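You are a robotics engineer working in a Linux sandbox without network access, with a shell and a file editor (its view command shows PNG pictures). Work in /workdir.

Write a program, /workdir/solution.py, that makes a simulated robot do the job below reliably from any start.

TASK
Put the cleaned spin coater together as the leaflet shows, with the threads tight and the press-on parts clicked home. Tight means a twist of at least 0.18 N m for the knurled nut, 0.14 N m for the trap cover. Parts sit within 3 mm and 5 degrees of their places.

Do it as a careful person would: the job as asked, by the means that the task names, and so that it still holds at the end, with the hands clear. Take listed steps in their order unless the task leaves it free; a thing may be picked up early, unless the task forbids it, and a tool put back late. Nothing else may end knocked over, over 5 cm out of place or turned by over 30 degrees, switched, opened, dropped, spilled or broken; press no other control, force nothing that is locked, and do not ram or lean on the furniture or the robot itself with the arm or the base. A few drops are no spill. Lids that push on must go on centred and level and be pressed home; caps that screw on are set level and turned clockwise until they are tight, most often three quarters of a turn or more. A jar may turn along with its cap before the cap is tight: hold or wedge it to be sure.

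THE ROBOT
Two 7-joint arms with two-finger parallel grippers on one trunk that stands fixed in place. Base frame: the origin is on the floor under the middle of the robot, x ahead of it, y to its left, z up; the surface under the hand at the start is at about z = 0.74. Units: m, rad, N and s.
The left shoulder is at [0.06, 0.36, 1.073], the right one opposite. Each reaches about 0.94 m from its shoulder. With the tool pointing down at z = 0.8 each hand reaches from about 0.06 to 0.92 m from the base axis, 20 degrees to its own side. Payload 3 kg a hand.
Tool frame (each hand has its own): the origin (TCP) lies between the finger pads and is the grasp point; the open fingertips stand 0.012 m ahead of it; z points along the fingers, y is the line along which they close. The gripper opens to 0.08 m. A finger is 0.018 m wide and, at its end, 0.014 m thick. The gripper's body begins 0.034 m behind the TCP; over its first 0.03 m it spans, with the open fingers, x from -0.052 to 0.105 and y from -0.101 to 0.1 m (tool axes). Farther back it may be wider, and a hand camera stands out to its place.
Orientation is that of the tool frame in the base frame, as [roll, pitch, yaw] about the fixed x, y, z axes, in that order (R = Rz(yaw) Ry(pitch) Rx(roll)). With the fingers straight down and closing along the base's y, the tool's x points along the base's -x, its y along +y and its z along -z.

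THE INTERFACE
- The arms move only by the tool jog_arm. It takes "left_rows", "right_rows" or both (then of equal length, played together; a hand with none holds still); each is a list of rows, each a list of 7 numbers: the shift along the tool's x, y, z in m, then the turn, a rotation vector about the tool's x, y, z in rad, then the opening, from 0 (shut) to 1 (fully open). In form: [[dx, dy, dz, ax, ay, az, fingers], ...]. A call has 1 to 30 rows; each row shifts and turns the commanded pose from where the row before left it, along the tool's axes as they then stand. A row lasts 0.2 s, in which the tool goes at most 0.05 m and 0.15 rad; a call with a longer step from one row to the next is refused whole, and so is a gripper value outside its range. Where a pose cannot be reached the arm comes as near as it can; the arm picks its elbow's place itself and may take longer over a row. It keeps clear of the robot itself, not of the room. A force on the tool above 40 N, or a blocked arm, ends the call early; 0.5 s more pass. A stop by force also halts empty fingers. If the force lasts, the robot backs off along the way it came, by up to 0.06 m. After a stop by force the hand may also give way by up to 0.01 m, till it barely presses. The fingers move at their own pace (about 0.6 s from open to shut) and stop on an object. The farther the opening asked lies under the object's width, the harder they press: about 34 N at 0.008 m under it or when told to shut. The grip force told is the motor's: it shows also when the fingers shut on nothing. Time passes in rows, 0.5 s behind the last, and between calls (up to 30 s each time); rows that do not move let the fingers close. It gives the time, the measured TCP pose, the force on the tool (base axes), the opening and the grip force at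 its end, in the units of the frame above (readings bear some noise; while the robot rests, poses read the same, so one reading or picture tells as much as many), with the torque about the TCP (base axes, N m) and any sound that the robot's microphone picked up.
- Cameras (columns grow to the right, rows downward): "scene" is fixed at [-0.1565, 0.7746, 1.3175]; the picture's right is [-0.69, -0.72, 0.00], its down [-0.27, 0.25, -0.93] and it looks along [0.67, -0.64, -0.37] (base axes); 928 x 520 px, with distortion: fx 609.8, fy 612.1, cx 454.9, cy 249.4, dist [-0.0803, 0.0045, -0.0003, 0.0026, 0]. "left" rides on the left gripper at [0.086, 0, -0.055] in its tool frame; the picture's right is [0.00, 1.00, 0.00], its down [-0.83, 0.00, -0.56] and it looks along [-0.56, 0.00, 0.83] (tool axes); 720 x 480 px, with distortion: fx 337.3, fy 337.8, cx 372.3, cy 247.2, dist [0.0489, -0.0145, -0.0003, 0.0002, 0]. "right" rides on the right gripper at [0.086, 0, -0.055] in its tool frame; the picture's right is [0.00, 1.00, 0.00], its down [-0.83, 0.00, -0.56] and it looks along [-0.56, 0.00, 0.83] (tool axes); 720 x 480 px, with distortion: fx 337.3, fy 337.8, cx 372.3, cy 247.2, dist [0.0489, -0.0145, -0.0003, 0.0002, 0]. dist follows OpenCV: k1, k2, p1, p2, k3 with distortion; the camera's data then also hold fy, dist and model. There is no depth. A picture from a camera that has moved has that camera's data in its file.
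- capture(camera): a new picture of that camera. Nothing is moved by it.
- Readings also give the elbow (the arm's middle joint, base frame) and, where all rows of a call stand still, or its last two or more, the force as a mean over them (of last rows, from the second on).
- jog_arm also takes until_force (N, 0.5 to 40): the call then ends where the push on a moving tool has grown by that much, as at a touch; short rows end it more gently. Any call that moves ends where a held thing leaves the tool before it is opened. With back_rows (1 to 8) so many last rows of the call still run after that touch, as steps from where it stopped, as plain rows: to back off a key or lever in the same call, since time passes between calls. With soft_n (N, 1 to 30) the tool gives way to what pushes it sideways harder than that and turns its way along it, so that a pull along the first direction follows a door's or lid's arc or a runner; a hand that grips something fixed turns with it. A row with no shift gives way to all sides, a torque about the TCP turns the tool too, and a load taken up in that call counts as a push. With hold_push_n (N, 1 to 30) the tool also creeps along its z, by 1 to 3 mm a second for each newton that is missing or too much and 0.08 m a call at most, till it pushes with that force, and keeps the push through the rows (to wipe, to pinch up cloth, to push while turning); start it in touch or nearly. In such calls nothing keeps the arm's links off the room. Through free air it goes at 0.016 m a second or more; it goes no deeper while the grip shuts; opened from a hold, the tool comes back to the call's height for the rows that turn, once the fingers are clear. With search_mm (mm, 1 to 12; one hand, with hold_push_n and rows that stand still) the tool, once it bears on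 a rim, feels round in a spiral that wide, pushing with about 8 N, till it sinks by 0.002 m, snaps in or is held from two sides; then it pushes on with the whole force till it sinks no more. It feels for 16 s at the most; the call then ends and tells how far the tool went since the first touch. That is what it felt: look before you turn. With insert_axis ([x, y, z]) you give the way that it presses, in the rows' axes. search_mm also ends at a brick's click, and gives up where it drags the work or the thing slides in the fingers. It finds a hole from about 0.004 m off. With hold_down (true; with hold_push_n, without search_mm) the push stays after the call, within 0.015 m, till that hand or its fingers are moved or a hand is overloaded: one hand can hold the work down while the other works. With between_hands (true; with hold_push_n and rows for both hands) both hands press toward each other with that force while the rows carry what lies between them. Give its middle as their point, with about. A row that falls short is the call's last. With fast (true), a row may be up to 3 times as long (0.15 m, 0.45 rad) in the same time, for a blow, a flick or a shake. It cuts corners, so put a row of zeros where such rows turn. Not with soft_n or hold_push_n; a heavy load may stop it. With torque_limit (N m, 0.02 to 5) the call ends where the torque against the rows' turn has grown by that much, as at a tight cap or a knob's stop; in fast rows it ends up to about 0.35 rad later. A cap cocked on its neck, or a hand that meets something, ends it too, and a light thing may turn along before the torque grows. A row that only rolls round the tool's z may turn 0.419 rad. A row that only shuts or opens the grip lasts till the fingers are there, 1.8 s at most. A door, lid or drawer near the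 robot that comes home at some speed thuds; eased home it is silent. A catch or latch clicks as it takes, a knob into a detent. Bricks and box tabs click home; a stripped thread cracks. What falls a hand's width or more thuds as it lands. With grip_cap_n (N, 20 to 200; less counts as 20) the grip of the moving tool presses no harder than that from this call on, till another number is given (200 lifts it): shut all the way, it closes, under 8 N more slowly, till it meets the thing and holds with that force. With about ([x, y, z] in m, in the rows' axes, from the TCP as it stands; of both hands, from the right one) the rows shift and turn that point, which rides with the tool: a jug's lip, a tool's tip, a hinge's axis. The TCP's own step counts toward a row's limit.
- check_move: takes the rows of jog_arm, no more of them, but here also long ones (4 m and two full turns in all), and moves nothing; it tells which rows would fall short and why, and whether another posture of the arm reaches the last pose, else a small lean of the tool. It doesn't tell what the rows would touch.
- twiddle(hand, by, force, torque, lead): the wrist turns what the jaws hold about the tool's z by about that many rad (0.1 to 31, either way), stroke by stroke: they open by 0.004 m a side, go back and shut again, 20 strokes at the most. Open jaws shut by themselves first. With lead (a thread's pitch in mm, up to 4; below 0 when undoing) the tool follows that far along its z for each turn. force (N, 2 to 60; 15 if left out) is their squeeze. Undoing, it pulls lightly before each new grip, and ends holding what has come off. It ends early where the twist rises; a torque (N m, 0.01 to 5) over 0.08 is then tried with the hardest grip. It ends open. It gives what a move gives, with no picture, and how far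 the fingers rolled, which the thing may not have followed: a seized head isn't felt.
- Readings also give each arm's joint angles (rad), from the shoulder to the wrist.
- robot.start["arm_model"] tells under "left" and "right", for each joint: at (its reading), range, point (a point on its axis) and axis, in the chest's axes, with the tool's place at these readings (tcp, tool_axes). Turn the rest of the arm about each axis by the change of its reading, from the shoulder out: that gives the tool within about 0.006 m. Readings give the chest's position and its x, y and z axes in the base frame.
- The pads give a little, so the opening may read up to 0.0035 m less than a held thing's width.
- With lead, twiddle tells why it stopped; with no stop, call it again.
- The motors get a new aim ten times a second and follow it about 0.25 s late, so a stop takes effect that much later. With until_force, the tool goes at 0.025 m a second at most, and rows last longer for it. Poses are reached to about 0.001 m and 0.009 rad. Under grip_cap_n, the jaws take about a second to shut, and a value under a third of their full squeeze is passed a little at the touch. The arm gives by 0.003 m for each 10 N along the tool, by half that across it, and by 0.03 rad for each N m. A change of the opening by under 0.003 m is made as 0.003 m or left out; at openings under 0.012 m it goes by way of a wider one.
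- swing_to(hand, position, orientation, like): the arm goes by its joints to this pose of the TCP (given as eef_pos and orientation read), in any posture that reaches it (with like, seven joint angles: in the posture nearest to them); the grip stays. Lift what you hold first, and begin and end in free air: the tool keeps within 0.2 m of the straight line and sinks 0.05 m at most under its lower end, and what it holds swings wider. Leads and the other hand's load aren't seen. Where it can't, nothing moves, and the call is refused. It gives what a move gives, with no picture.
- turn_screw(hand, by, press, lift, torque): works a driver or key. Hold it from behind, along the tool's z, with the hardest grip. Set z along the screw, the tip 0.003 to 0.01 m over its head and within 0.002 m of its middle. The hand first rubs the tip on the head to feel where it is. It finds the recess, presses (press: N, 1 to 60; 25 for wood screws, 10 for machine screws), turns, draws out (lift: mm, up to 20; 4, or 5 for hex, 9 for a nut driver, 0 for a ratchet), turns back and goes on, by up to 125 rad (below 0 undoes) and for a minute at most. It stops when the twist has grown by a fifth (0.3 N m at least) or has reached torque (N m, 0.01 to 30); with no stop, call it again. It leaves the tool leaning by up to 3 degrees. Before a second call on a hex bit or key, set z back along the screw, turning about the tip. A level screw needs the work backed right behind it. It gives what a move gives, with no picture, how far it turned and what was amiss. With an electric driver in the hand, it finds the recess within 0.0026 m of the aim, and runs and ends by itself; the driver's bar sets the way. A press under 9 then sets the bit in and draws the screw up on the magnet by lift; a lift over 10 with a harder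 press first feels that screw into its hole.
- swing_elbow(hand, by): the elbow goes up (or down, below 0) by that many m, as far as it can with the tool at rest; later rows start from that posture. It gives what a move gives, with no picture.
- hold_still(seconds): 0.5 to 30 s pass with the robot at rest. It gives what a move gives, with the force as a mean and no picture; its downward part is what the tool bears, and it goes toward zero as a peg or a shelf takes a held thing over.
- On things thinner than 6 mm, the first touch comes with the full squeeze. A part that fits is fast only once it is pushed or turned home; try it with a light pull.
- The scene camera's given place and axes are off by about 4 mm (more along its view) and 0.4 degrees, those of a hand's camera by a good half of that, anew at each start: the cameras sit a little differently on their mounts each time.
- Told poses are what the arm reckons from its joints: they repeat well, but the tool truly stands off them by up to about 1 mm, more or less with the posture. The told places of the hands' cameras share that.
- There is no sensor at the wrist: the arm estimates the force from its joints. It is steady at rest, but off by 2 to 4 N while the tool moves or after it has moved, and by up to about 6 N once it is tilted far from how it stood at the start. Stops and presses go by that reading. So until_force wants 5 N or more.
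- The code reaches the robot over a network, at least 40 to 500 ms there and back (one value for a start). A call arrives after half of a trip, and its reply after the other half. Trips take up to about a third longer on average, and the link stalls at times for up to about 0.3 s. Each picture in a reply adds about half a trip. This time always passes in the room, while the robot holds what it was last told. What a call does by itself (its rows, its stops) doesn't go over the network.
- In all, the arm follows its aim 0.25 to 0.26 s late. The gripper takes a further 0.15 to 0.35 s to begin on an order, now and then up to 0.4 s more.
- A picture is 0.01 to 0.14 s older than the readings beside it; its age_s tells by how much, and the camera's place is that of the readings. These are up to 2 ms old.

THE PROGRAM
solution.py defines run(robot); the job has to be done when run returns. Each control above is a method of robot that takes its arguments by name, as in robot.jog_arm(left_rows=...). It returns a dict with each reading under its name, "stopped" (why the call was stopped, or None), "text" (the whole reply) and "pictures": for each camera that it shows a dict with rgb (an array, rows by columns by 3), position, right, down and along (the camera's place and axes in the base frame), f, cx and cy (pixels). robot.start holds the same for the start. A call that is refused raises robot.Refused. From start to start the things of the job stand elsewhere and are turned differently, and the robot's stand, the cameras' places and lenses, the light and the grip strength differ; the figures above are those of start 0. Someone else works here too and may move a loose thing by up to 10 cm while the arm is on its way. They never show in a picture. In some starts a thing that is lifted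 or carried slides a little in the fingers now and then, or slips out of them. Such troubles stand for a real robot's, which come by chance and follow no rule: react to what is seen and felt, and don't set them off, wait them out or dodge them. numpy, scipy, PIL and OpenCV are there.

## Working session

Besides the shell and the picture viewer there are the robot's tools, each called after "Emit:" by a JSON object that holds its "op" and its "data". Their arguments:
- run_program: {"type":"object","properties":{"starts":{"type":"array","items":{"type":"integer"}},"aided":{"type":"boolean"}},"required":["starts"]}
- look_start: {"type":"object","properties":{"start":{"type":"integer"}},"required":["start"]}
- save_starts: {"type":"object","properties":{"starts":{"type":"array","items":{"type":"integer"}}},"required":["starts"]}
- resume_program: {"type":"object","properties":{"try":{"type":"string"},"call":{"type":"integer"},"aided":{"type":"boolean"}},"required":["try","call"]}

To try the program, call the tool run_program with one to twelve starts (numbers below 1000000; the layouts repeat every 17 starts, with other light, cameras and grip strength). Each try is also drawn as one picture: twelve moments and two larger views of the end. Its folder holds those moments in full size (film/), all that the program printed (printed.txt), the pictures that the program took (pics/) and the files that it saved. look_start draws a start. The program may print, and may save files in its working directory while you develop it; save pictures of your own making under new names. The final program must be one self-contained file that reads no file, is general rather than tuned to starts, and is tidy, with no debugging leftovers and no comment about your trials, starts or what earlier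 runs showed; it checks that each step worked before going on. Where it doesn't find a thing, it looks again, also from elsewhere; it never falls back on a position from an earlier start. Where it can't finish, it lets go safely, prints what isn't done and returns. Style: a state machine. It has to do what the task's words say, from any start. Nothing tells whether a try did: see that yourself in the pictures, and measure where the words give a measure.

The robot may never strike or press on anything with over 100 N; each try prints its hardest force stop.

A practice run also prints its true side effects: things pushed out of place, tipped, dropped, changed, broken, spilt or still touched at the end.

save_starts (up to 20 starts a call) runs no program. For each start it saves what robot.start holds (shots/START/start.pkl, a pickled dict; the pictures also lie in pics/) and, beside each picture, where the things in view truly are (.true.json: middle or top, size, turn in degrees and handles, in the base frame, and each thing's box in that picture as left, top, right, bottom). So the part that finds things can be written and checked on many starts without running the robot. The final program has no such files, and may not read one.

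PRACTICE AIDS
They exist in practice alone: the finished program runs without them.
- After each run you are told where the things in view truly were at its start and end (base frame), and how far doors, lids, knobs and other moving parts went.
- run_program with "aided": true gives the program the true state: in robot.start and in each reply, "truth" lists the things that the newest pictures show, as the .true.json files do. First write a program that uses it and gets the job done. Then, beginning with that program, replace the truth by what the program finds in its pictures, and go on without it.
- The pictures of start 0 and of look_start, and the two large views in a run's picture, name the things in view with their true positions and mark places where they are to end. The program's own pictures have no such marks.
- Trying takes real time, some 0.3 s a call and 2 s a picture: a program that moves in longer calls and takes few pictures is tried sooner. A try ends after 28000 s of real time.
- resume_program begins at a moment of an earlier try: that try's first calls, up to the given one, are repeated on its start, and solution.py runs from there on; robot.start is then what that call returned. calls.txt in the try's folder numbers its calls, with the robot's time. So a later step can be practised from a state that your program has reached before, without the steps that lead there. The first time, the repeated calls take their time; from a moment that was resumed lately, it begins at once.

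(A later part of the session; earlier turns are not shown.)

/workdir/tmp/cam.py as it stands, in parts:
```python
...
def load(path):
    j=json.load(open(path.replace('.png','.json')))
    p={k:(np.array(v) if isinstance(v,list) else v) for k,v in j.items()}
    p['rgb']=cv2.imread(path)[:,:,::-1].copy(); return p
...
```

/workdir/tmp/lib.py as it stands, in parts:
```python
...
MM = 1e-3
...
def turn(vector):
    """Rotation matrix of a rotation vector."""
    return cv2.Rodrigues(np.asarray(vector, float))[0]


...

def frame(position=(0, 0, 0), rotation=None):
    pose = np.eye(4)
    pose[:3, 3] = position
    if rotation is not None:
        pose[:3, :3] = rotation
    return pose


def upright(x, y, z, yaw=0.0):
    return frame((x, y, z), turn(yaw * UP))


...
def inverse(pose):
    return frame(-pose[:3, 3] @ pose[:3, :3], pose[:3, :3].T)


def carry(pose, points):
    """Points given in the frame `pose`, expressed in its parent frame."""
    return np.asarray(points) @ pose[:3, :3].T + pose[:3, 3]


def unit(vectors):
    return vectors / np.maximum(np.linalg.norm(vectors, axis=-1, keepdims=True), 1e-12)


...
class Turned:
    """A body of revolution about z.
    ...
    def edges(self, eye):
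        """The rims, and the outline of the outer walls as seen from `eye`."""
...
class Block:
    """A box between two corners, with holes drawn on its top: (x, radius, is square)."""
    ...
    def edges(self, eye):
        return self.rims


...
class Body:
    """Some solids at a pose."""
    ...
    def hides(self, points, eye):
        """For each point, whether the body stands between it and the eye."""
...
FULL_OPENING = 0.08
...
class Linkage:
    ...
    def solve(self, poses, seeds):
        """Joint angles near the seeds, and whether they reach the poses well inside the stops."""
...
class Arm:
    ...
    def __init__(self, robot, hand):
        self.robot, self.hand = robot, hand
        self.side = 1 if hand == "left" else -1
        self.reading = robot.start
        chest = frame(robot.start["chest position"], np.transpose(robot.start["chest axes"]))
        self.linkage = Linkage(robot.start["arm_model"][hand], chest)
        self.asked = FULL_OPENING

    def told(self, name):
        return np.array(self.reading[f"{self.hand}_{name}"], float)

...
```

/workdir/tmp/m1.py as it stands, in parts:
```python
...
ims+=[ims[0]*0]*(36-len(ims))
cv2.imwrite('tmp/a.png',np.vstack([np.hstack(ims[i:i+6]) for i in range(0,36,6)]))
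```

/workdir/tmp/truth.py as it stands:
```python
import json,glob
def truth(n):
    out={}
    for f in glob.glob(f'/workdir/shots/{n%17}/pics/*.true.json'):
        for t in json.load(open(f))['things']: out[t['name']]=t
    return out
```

View /workdir/tmp/b.png

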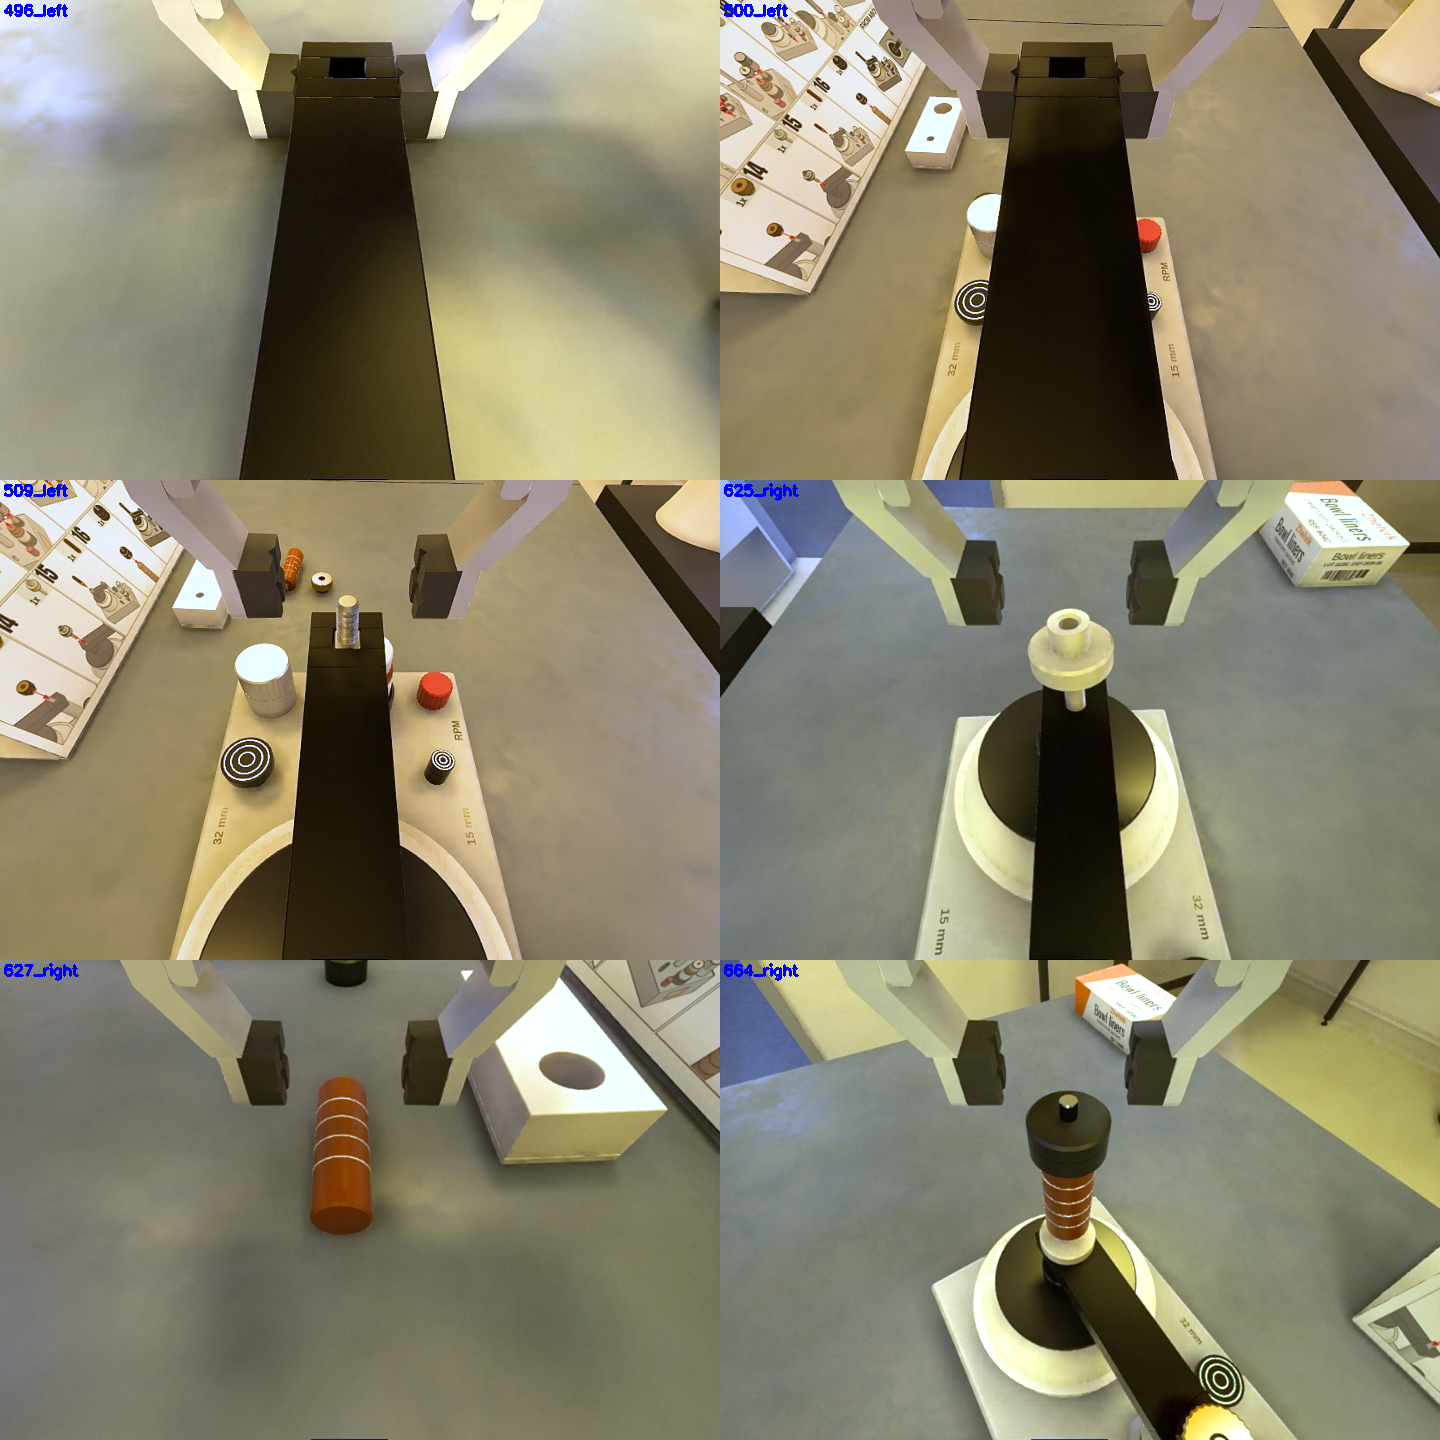

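```bash
cd /workdir
cat > src/c_catalogue.py <<'E'


# --------------------------------------------------------------------------------------
# The coater's parts and the things around them. Lengths are in mm, heights from the foot.
# --------------------------------------------------------------------------------------

def drum(radius, top, foot=0, bore=0, rims=(), at=(0, 0), chamfer=0):
    """A cylinder or tube, with the rims that it has anyway and some more."""
    section = [(bore, foot), (radius, foot), (radius, top - chamfer), (radius - chamfer, top), (bore, top)]
    own = {(radius, foot), (radius, top - chamfer), (radius - chamfer, top), (bore, top)}
    return Turned(section, [rim for rim in sorted(own) + list(rims) if rim[0] > 0], at)


DECK = 63
SPINDLE, POST, KNOB_SHAFT = (-58, 0), (47, 0), (110, -66)
JAR_RING, TRAP, SMALL_PEG, MEDIUM_PEG = (109, -12), (110, 58), (47, -61), (47, 61)

HOUSING = [Block((-140, -90, 6), (140, 90, DECK))]
FIXTURES = [
    drum(18, 83, DECK, at=SPINDLE, chamfer=2), drum(6, 95, 83, at=SPINDLE),
    drum(4, 108, 95, at=SPINDLE, chamfer=1), drum(12.7, 113, DECK, at=POST),
    Block((42, -5, 113), (52, 5, 187)), drum(4, 203, 187, at=POST, chamfer=1),
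    drum(23.2, 75, DECK, bore=20.3, at=JAR_RING), drum(15, 71, DECK, at=TRAP, chamfer=1),
    drum(3, 86, 71, at=TRAP), drum(7.3, 65, DECK, at=KNOB_SHAFT), drum(3, 77, 65, at=KNOB_SHAFT),
    drum(4, 75, DECK, at=SMALL_PEG, chamfer=1), drum(4, 75, DECK, at=MEDIUM_PEG, chamfer=1)]

SHAPES = {
    "catch bowl": [drum(65, 42, bore=62), Turned([(21, 0), (63, 0), (63, 4), (21, 4)]),
                   drum(21.7, 18, 4, bore=18.5)],
    "spindle guard": [drum(26, 12, bore=6.5, chamfer=2)],
    "large chuck": [drum(25, 22, 16, rims=[(r, 22) for r in (6.9, 8, 14.3, 15.4, 20.6, 21.7)]),
                    drum(8, 16)],
    "fragment adapter": [drum(29, 10, bore=2.5, rims=[(5, 10), (7, 10)])],
    "splash ring": [Turned([(58, 0), (61.5, 0), (61.5, 6), (67, 6), (67, 9), (62, 9), (45.5, 25),
                            (45.5, 38.5), (42, 38.5), (42, 23), (58, 7)],
                           [(67, 6), (67, 9), (45.5, 25), (45.5, 38.5), (42, 38.5)])],
    "lid": [drum(47, 9.5, 6, bore=8), Turned([(38, 0), (41.5, 0), (41.5, 6), (38, 6)]),
            drum(15, 27, 9.5, bore=8)],
    "speed knob": [drum(11.6, 18)],
    "waste jar": [Turned([(0, 0), (20, 0), (20, 34), (15, 40), (14, 40), (14, 50), (0, 50)],
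                         [(20, 0), (20, 15.5), (20, 28.5), (20, 34), (14, 50)])],
    "bronze element": [drum(9, 24, bore=3.4)],
    "vent cap": [drum(18, 12), drum(2.8, 18, 12)],
    "trap cover": [drum(18.5, 42)],
    "small chuck": [drum(7.5, 22, rims=[(r, 22) for r in (1.7, 2.7, 4.2, 5.2)])],
    "medium chuck": [drum(16, 22, 16, rims=[(r, 22) for r in (4.2, 5.2, 9, 10, 13, 14)]),
                     drum(8, 16)],
    "post sleeve": [drum(12.5, 58, bore=7.7)],
    "dispense arm": [Block((-66.5, -14, 0), (66.5, 14, 16), [(52.5, 5.3, True), (-52.5, 4.3, False)])],
    "knurled nut": [drum(13.3, 16, 7, bore=4), drum(9, 7, bore=4)],
    "syringe filter": [drum(3.5, 26), drum(15, 34, 26), drum(7, 44, 34, bore=3.2)],
    "resist syringe": [Turned([(0, 0), (3, 0), (3, 8), (11, 14), (11, 74), (0, 74)],
                              [(11, 14), (11, 74), *[(11, h) for h in (22, 32, 42, 52)]])],
    "syringe head": [drum(14.5, 14.5), drum(3, 22, 14.5)],
}
E
cat > src/e_vision.py <<'E'


# --------------------------------------------------------------------------------------
# Pictures, and models held against their edges
# --------------------------------------------------------------------------------------

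def sample(image, pixels):
    """The image's values at any array of pixel positions."""
    flat = np.asarray(pixels, np.float32).reshape(-1, 2)
    rows = np.pad(flat, ((0, -len(flat) % 512 + 512), (0, 0))).reshape(-1, 512, 2)
    values = cv2.remap(image, rows, None, cv2.INTER_LINEAR)
    return values.reshape(-1, *image.shape[2:])[:len(flat)].reshape(pixels.shape[:-1] + image.shape[2:])


def edge_field(image, floor):
    """Per pixel the direction of the edge as (cos, sin) of twice its angle, up to 1 long."""
    across, down = (cv2.Sobel(image, -1, *order, scale=1 / 8) for order in ((1, 0), (0, 1)))
    xx, yy, xy = (cv2.transform(a * b, np.ones((1, 3)))
                  for a, b in ((across, across), (down, down), (across, down)))
    strength = np.sqrt(xx + yy) + 1e-6
    return np.dstack([yy - xx, -2 * xy]) / (strength * (strength + floor))[..., None]


def doubled(directions):
    x, y = np.moveaxis(unit(directions), -1, 0)
    return np.stack([x * x - y * y, 2 * x * y], -1)


def finger_hulls(opening):
    """Corners of convex pieces that cover the fingers, in the tool frame."""
    half = opening / 2 / MM
    levels = [[(x, half + y, z) for x in (-wide, wide) for y in span] for z, wide, span
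              in ((12.5, 9.5, (-0.3, 14.5)), (-6.5, 9.5, (-0.3, 18)), (-36, 12, (4, 40)))]
    return [np.array(low + high) * (1, side, 1) * MM
            for low, high in zip(levels, levels[1:]) for side in (-1, 1)]


class View:
    """A picture from a hand's camera, freed of distortion."""

    def __init__(self, picture, arm):
        self.arm = arm
        self.lens = np.array([[picture["f"], 0, picture["cx"]],
                              [0, picture.get("fy", picture["f"]), picture["cy"]], [0, 0, 1]])
        axes = np.transpose([picture["right"], picture["down"], picture["along"]])
        self.told = frame(picture["position"], Rotation.from_matrix(axes).as_matrix())
        self.tool = arm.pose
        rgb = np.asarray(picture["rgb"], np.float32)
        self.size = rgb.shape[1::-1]
        source, _ = cv2.initUndistortRectifyMap(self.lens, np.array(picture.get("dist", np.zeros(5))),
                                                None, self.lens, self.size, cv2.CV_32FC2)
        self.image = cv2.GaussianBlur(cv2.remap(rgb, source, None, cv2.INTER_CUBIC), (0, 0), 0.6)
        self.grain = 3 + 2 * np.median(np.linalg.norm(np.diff(self.image, axis=1), axis=2))
        usable = ((source > 0) & (source < np.array(self.size) - 1)).all(2).astype(np.uint8)
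        for hull in finger_hulls(arm.opening):
            corners = self.project(carry(self.tool, hull))
            cv2.fillConvexPoly(usable, cv2.convexHull(np.rint(corners).astype(np.int32)), 0)
        self.usable = cv2.erode(usable, np.ones((5, 5)), borderValue=0).astype(np.float32)
        self.field = edge_field(self.image, self.grain) * self.usable[..., None]

    @property
    def pose(self):
        return self.told @ self.arm.mount

    @property
    def eye(self):
        return self.pose[:3, 3]

    def pixels(self, seen):
        """Pixel positions of points given in the camera's frame."""
        return seen @ self.lens[:2].T / np.maximum(seen[..., 2:], 5 * MM)

    def project(self, points):
        return self.pixels(carry(inverse(self.pose), points))

    def shows(self, points, others=()):
        """Which of the points lie in the picture with nothing in front of them."""
        shown = sample(self.usable, self.project(points)) > 0.99
        for body in others:
            shown[shown] = ~body.hides(points[shown], self.eye)
        return shown


class Sight:
    """The edges of a body that one view shows."""

    def __init__(self, view, body, others=()):
        self.view, self.body = view, body
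        points, tangents = body.edges(view.eye)
        shown = view.shows(carry(body.pose, points), [body, *others])
        self.points, self.tangents = points[shown], tangents[shown]

    def trace(self, poses):
        """The edges' pixels and directions, for the body at one or many poses."""
        seen = np.swapaxes(inverse(self.view.pose) @ poses, -1, -2)
        pixels, ahead = (self.view.pixels(points @ seen[..., :3, :3] + seen[..., 3:, :3])
                         for points in (self.points, self.points + 0.1 * MM * self.tangents))
        return pixels, ahead - pixels

    def agreement(self, poses, blur=0.0):
        """How much of the edges the picture bears out, summed over their points."""
        field = cv2.GaussianBlur(self.view.field, (0, 0), blur) if blur else self.view.field
        sums = []
        for some in np.array_split(poses, len(poses) // 500 + 1):
            pixels, directions = self.trace(some)
            sums.append(np.maximum((sample(field, pixels) * doubled(directions)).sum(-1), -0.1).sum(-1))
        return np.concatenate(sums)

    def matches(self, pose, reach):
        """For each point the picture's edge nearby: its pixel, its normal and a weight."""
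        pixels, directions = self.trace(pose)
        normals = unit(directions)[:, ::-1] * (1, -1)
        steps = np.arange(-reach - 0.75, reach + 0.76, 0.25)
        strip = sample(self.view.image, pixels[:, None] + steps[:, None] * normals[:, None])
        slope = np.linalg.norm(strip[:, 4:] - strip[:, :-4], axis=2)
        before, here, after = slope[:, :-2], slope[:, 1:-1], slope[:, 2:]
        offsets = steps[3:-3] + 0.125 * (after - before) / np.maximum(2 * here - before - after, 1e-3)
        merit = here / (here + self.view.grain) * ((here >= before) & (here > after))
        best = np.arange(len(pixels)), (merit * np.exp(-0.5 * (steps[3:-3] / reach) ** 2)).argmax(1)
        found = pixels + np.clip(offsets[best], -reach, reach)[:, None] * normals
        aligned = (sample(self.view.field, found) * doubled(directions)).sum(1)
        return found, normals, np.maximum(aligned, 0) * (merit[best] > 0)


def support(sights, pose):
    """The share of a body's visible edges that the pictures bear out."""
    count = sum(len(sight.points) for sight in sights)
    return sum(sight.agreement(pose[None])[0] for sight in sights) / max(count, 30)


def fit(sights, place, spreads, reaches=(3, 1.5, 1.2)):
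    """Adjusts some values until the edges lie on those in the pictures.

    place(values, sight) is the pose of the sight's body; `spreads` tells how far each
    value may be expected to lie from zero.
    """
    scaled = np.zeros(len(spreads))
    for reach in reaches:
        matches = [sight.matches(place(scaled * spreads, sight), reach) for sight in sights]
        trust = np.concatenate([weight for _, _, weight in matches])

        def misses(trial):
            return np.concatenate([((sight.trace(place(trial * spreads, sight))[0] - found) * normals).sum(1)
                                   for sight, (found, normals, _) in zip(sights, matches)])

        miss = misses(scaled)
        slope = np.transpose([(misses(scaled + 0.01 * row) - miss) / 0.01 for row in np.eye(len(scaled))])
        step = np.zeros_like(scaled)
        for _ in range(8):
            weighted = slope.T * trust / (1 + ((miss + slope @ step) / (0.35 * reach)) ** 2)
            step = -np.linalg.solve(weighted @ slope + 2 * np.eye(len(step)), weighted @ miss + 2 * scaled)
        scaled = scaled + step
    return scaled * spreads


def nudged(pose, change):
    """The pose shifted along, and turned on the spot about, the parent frame's axes."""
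    return frame(pose[:3, 3] + change[:3], turn(change[3:]) @ pose[:3, :3])


def slide(sights, pose, span, blur=0.8, steps=17):
    """The level shift of the pose, within `span`, that the pictures bear out best."""
    shifts = np.linspace(-span, span, steps)
    poses = np.tile(pose, (steps * steps, 1, 1))
    poses[:, :2, 3] += list(itertools.product(shifts, shifts))
    return poses[sum(sight.agreement(poses, blur) for sight in sights).argmax()]


def settle(views, body, others=(), span=4 * MM, rise=0.0, swivel=0.0):
    """The pose near the body's own that fits the views, and how well they bear it out."""
    pose = slide([Sight(view, body, others) for view in views], body.pose, span)
    sights = [Sight(view, Body(body.solids, pose), others) for view in views]
    spreads = np.array([3 * MM, 3 * MM, rise, 0, 0, swivel])
    pose = nudged(pose, fit(sights, lambda change, _: nudged(pose, change), spreads))
    return pose, support(sights, pose)
E
python3 - <<'E'
s=open('/workdir/src/d_arm.py').read()
s=s.replace("        self.asked = FULL_OPENING\n\n    def told","        self.asked = FULL_OPENING\n        self.mount = np.eye(4)\n\n    def told")
open('/workdir/src/d_arm.py','w').write(s)
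E
cat > mk.sh <<'E'
#!/bin/bash
cd /workdir; cat src/[a-z]_*.py > tmp/lib.py
E
chmod +x mk.sh; ./mk.sh; cat > tmp/dev.py <<'E'
from lib import *
import lib,json,glob,os,time,pickle
from truth import truth
np.set_printoptions(suppress=True,precision=2,linewidth=170)
T=.74
_ax=np.array([[0,1,0],[-.827,0,-.562],[-.562,0,.827]]).T
NOM=frame((.086,0,-.055),Rotation.from_matrix(_ax).as_matrix())
class FA:
    def __init__(s,x=np.zeros(6)): s.mount=frame(x[:3],turn(x[3:])); s.opening=.08
A9={'left':FA(np.array([-0.12,0.11,-3.53,1.72,1.06,-4.5])/1000),'right':FA(np.array([-0.76,2.07,-2.22,-3.33,2.04,-0.17])/1000)}
def V(f,arms=A9,op=.08):
    if ':' in f: r,n=f.split(':'); f=[g for g in glob.glob(f'runs/{r}*/pics/{n}_*.png') if 'scene' not in g][0]
    p=json.load(open(f[:-4]+'.json')); p['rgb']=cv2.imread(f)[:,:,::-1]
    a=arms['left' if 'left' in f else 'right']; a.opening=op
    a.pose=frame(p['position'],Rotation.from_matrix(np.transpose([p['right'],p['down'],p['along']])).as_matrix())@inverse(NOM)
    v=View(p,a); v.name=os.path.basename(f); return v
def crop(v,pts,size=300,text='',pad=8,mask=False):
    m=(pts.min(0)+pts.max(0))/2; hw=(pts.max(0)-pts.min(0)).max()/2+pad; S=size/2/hw
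    M=np.array([[-S,0,size/2+S*m[0]],[0,-S,size/2+S*m[1]]])
    im=cv2.warpAffine(v.image*((.5+.5*v.usable[...,None]) if mask else 1),M,(size,size),flags=cv2.INTER_CUBIC); im=((im/np.percentile(im,99)).clip(0,1)**.6*255).astype('u1')[:,:,::-1].copy()
    for u in pts: 
        x,y=np.round(M@np.r_[u,1]).astype(int); im[max(y-1,0):max(y+1,0),max(x-1,0):max(x+1,0)]=(255,0,0) if im[min(max(y,0),size-1),min(max(x,0),size-1)].sum()>200 else (255,255,0)
    cv2.putText(im,text,(2,12),0,.45,(0,0,255),1); return im
def sheet(ims,cols,out='tmp/a.png'):
    while len(ims)%cols: ims.append(ims[0]*0)
    cv2.imwrite(out,np.vstack([np.hstack(ims[i:i+cols]) for i in range(0,len(ims),cols)]))
def lying(x,y,yaw): return upright(x,y,T+.011,yaw)@frame(rotation=turn((0,-np.pi/2,0)))@frame((0,0,-.037))
E
ls runs/008_start9/pics | grep png | tr '\n' ' '
```

```text
000_left.png 000_right.png 000_scene.png 008_left.png 017_left.png 025_left.png 039_left.png 046_left.png 055_left.png 063_left.png 077_left.png 084_left.png 093_left.png 101_left.png 114_left.png 123_right.png 131_right.png 139_right.png 152_right.png 161_left.png 169_left.png 177_left.png 189_left.png 196_left.png 203_left.png 211_left.png 223_left.png 230_left.png 237_left.png 246_left.png 258_left.png 264_left.png 272_left.png 279_left.png 291_left.png 296_right.png 303_right.png 311_right.png 322_right.png 329_right.png 336_right.png 343_right.png 355_right.png 
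```

```bash
cd /workdir && ls && wc -l src/* tmp/*.py && cat mk.sh
```

```text
build.sh
mk.sh
pics
runs
shots
solution.py
src
start0
tmp
   71 src/a_geometry.py
  138 src/b_solids.py
   55 src/c_catalogue.py
  152 src/d_arm.py
  175 src/e_vision.py
   35 tmp/ba.py
   32 tmp/base_explore.py
   22 tmp/cam.py
   16 tmp/coll.py
   27 tmp/dev.py
   76 tmp/exp1.py
  591 tmp/lib.py
   25 tmp/m1.py
   47 tmp/m2.py
   16 tmp/m3.py
   50 tmp/meas.py
   16 tmp/mont.py
   36 tmp/run1.py
   10 tmp/sheet.py
   21 tmp/t1.py
   14 tmp/t2.py
    6 tmp/truth.py
 1631 total
#!/bin/bash
cd /workdir; cat src/[a-z]_*.py > tmp/lib.py
```

```bash
cd /workdir && cat src/a_geometry.py src/b_solids.py src/c_catalogue.py
```

```text
import itertools
from dataclasses import dataclass, field

import cv2
import numpy as np
from scipy.optimize import least_squares, linear_sum_assignment
from scipy.spatial.transform import Rotation

MM = 1e-3
UP = np.array([0.0, 0.0, 1.0])


# --------------------------------------------------------------------------------------
# Frames
# --------------------------------------------------------------------------------------

def turn(vector):
    """Rotation matrix of a rotation vector."""
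    return cv2.Rodrigues(np.asarray(vector, float))[0]


def turn_vector(matrix):
    return Rotation.from_matrix(matrix).as_rotvec()


def frame(position=(0, 0, 0), rotation=None):
    pose = np.eye(4)
    pose[:3, 3] = position
    if rotation is not None:
        pose[:3, :3] = rotation
    return pose


def upright(x, y, z, yaw=0.0):
    return frame((x, y, z), turn(yaw * UP))


def shifted(pose, shift):
    return frame(pose[:3, 3] + shift, pose[:3, :3])


def inverse(pose):
    return frame(-pose[:3, 3] @ pose[:3, :3], pose[:3, :3].T)


def carry(pose, points):
    """Points given in the frame `pose`, expressed in its parent frame."""
    return np.asarray(points) @ pose[:3, :3].T + pose[:3, 3]


def unit(vectors):
    return vectors / np.maximum(np.linalg.norm(vectors, axis=-1, keepdims=True), 1e-12)


def wrap(angle):
    return (angle + np.pi) % (2 * np.pi) - np.pi


def heading(pose):
    return np.arctan2(pose[1, 0], pose[0, 0])


def angle_between(a, b):
    return np.arctan2(np.linalg.norm(np.cross(a, b)), np.dot(a, b))


def turn_onto(a, b):
    """The smallest rotation that takes direction a to direction b."""
    return turn(unit(np.cross(a, b)) * angle_between(a, b))




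# --------------------------------------------------------------------------------------
# Solids. They are described in mm and answer in m.
# --------------------------------------------------------------------------------------

def circle(radius, centre):
    """Points and tangents along a level circle."""
    angles = np.linspace(0, 2 * np.pi, int(np.clip(radius / MM * 4, 16, 96)), endpoint=False)
    ring = np.c_[np.cos(angles), np.sin(angles), np.zeros_like(angles)]
    return centre + radius * ring, np.cross(UP, ring)


def segment(start, end):
    """Points and tangents along a straight edge."""
    count = int(np.clip(np.linalg.norm(end - start) / (1.6 * MM), 2, 50))
    along = (np.arange(count)[:, None] + 0.5) / count
    return start + along * (end - start), np.tile(unit(end - start), (count, 1))


def joined(curves):
    return tuple(np.vstack([np.zeros((0, 3))] + [curve[i] for curve in curves]) for i in (0, 1))


class Turned:
    """A body of revolution about z.

    `section` lists the corners (radius, height) of its cut, counter-clockwise, and
    `rims` the circles (radius, height) that show as edges in a picture.
    """

    CELL = 0.2 * MM
    MARGIN = 3 * MM

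    def __init__(self, section, rims=(), at=(0, 0)):
        self.section = np.array(section, float) * MM
        self.origin = np.array([*at, 0]) * MM
        self.rims = joined([circle(r * MM, self.origin + h * MM * UP) for r, h in rims])
        (_, low), (radius, high) = self.section.min(0), self.section.max(0)
        self.centre = self.origin + (low + high) / 2 * UP
        self.reach = np.hypot(radius, (high - low) / 2)
        self.corner = np.array([0, low - self.MARGIN])
        size = (np.array([radius, high]) + self.MARGIN - self.corner) / self.CELL
        inside = np.zeros(size[::-1].astype(int) + 1, np.uint8)
        cv2.fillPoly(inside, [np.rint((self.section - self.corner) / self.CELL).astype(int)], 1)
        self.table = self.CELL * (cv2.distanceTransform(1 - inside, cv2.DIST_L2, 0)
                                  - cv2.distanceTransform(inside, cv2.DIST_L2, 0))

    def distance(self, points):
        offset = points - self.origin
        cell = (np.c_[np.hypot(offset[:, 0], offset[:, 1]), offset[:, 2]] - self.corner) / self.CELL
        near = np.clip(cell, 0, np.array(self.table.shape[::-1]) - 1)
        column, row = np.rint(near).astype(int).T
        return self.table[row, column] + np.linalg.norm(cell - near, axis=1) * self.CELL

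    def edges(self, eye):
        """The rims, and the outline of the outer walls as seen from `eye`."""
        curves = [self.rims]
        x, y, z = eye - self.origin
        for low, high in zip(self.section, np.roll(self.section, -1, 0)):
            spread, rise = high - low
            cosine = (low[0] * rise + spread * (z - low[1])) / max(rise * np.hypot(x, y), 1e-9)
            if rise > 3 * MM and abs(cosine) < 0.9:
                for angle in np.arctan2(y, x) + np.array([-1, 1]) * np.arccos(cosine):
                    ends = [(r * np.cos(angle), r * np.sin(angle), h) for r, h in (low, high)]
                    curves.append(segment(*(self.origin + ends)))
        return joined(curves)


class Block:
    """A box between two corners, with holes drawn on its top: (x, radius, is square)."""

    def __init__(self, low, high, holes=(), lean=0.0, sharp=True):
        low, high = np.array(low) * MM, np.array(high) * MM
        self.axes = turn((0, lean, 0))
        self.half = (high - low) / 2
        self.centre = self.axes @ (low + high) / 2
        self.reach = np.linalg.norm(self.half)
        corners = np.array(list(itertools.product(*zip(low, high))))
        curves = [segment(a, b) for a, b in itertools.combinations(corners, 2)
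                  if np.count_nonzero(a != b) == 1 and sharp]
        for x, radius, square in holes:
            middle = np.array([x * MM, 0, high[2]])
            ends = middle + radius * MM * np.array([(1, 1, 0), (-1, 1, 0), (-1, -1, 0), (1, -1, 0)])
            curves += (list(map(segment, ends, np.roll(ends, 1, 0))) if square
                       else [circle(radius * MM, middle)])
        self.rims = tuple(part @ self.axes.T for part in joined(curves))

    def distance(self, points):
        beyond = np.abs((points - self.centre) @ self.axes) - self.half
        return np.linalg.norm(np.maximum(beyond, 0), axis=1) + np.minimum(beyond.max(1), 0)

    def edges(self, eye):
        return self.rims


@dataclass
class Body:
    """Some solids at a pose."""

    solids: list
    pose: np.ndarray

    def edges(self, eye):
        """Edge points and their tangents, in the body's own frame."""
        return joined([solid.edges(carry(inverse(self.pose), eye)) for solid in self.solids])

    def hides(self, points, eye):
        """For each point, whether the body stands between it and the eye."""
        points, eye = carry(inverse(self.pose), points), carry(inverse(self.pose), eye)
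        rays, lengths = unit(eye - points), np.linalg.norm(eye - points, axis=1)
        hidden = np.zeros(len(points), bool)
        for solid in self.solids:
            nearest = ((solid.centre - points) * rays).sum(1)
            chord = solid.reach ** 2 + nearest ** 2 - ((solid.centre - points) ** 2).sum(1)
            chord = np.sqrt(np.maximum(chord, 0))
            travelled = np.maximum(nearest - chord, 0.8 * MM)
            limit = np.minimum(nearest + chord, lengths)
            for step in range(30):
                live = np.flatnonzero((travelled < limit) & ~hidden)
                if not live.size:
                    break
                gap = solid.distance(points[live] + rays[live] * travelled[live, None])
                hidden[live] = gap < -0.3 * MM
                travelled[live] += np.maximum(gap, (0.6 + 0.1 * step) * MM)
        return hidden


def clearance(points, bodies, enough=0.03):
    """The least distance from the points to the bodies, counted up to `enough`."""
    least = enough
    for body in bodies:
        local = carry(inverse(body.pose), points)
        for solid in body.solids:
            near = ((local - solid.centre) ** 2).sum(1) < (solid.reach + enough) ** 2
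            if near.any():
                least = min(least, solid.distance(local[near]).min())
    return least


# --------------------------------------------------------------------------------------
# The coater's parts and the things around them. Lengths are in mm, heights from the foot.
# --------------------------------------------------------------------------------------

def drum(radius, top, foot=0, bore=0, rims=(), at=(0, 0), chamfer=0):
    """A cylinder or tube, with the rims that it has anyway and some more."""
    section = [(bore, foot), (radius, foot), (radius, top - chamfer), (radius - chamfer, top), (bore, top)]
    own = {(radius, foot), (radius, top - chamfer), (radius - chamfer, top), (bore, top)}
    return Turned(section, [rim for rim in sorted(own) + list(rims) if rim[0] > 0], at)


DECK = 63
SPINDLE, POST, KNOB_SHAFT = (-58, 0), (47, 0), (110, -66)
JAR_RING, TRAP, SMALL_PEG, MEDIUM_PEG = (109, -12), (110, 58), (47, -61), (47, 61)

HOUSING = [Block((-140, -90, 6), (140, 90, DECK))]
FIXTURES = [
    drum(18, 83, DECK, at=SPINDLE, chamfer=2), drum(6, 95, 83, at=SPINDLE),
    drum(4, 108, 95, at=SPINDLE, chamfer=1), drum(12.7, 113, DECK, at=POST),
    Block((42, -5, 113), (52, 5, 187)), drum(4, 203, 187, at=POST, chamfer=1),
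    drum(23.2, 75, DECK, bore=20.3, at=JAR_RING), drum(15, 71, DECK, at=TRAP, chamfer=1),
    drum(3, 86, 71, at=TRAP), drum(7.3, 65, DECK, at=KNOB_SHAFT), drum(3, 77, 65, at=KNOB_SHAFT),
    drum(4, 75, DECK, at=SMALL_PEG, chamfer=1), drum(4, 75, DECK, at=MEDIUM_PEG, chamfer=1)]

SHAPES = {
    "catch bowl": [drum(65, 42, bore=62), Turned([(21, 0), (63, 0), (63, 4), (21, 4)]),
                   drum(21.7, 18, 4, bore=18.5)],
    "spindle guard": [drum(26, 12, bore=6.5, chamfer=2)],
    "large chuck": [drum(25, 22, 16, rims=[(r, 22) for r in (6.9, 8, 14.3, 15.4, 20.6, 21.7)]),
                    drum(8, 16)],
    "fragment adapter": [drum(29, 10, bore=2.5, rims=[(5, 10), (7, 10)])],
    "splash ring": [Turned([(58, 0), (61.5, 0), (61.5, 6), (67, 6), (67, 9), (62, 9), (45.5, 25),
                            (45.5, 38.5), (42, 38.5), (42, 23), (58, 7)],
                           [(67, 6), (67, 9), (45.5, 25), (45.5, 38.5), (42, 38.5)])],
    "lid": [drum(47, 9.5, 6, bore=8), Turned([(38, 0), (41.5, 0), (41.5, 6), (38, 6)]),
            drum(15, 27, 9.5, bore=8)],
    "speed knob": [drum(11.6, 18)],
    "waste jar": [Turned([(0, 0), (20, 0), (20, 34), (15, 40), (14, 40), (14, 50), (0, 50)],
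                         [(20, 0), (20, 15.5), (20, 28.5), (20, 34), (14, 50)])],
    "bronze element": [drum(9, 24, bore=3.4)],
    "vent cap": [drum(18, 12), drum(2.8, 18, 12)],
    "trap cover": [drum(18.5, 42)],
    "small chuck": [drum(7.5, 22, rims=[(r, 22) for r in (1.7, 2.7, 4.2, 5.2)])],
    "medium chuck": [drum(16, 22, 16, rims=[(r, 22) for r in (4.2, 5.2, 9, 10, 13, 14)]),
                     drum(8, 16)],
    "post sleeve": [drum(12.5, 58, bore=7.7)],
    "dispense arm": [Block((-66.5, -14, 0), (66.5, 14, 16), [(52.5, 5.3, True), (-52.5, 4.3, False)])],
    "knurled nut": [drum(13.3, 16, 7, bore=4), drum(9, 7, bore=4)],
    "syringe filter": [drum(3.5, 26), drum(15, 34, 26), drum(7, 44, 34, bore=3.2)],
    "resist syringe": [Turned([(0, 0), (3, 0), (3, 8), (11, 14), (11, 74), (0, 74)],
                              [(11, 14), (11, 74), *[(11, h) for h in (22, 32, 42, 52)]])],
    "syringe head": [drum(14.5, 14.5), drum(3, 22, 14.5)],
}
```

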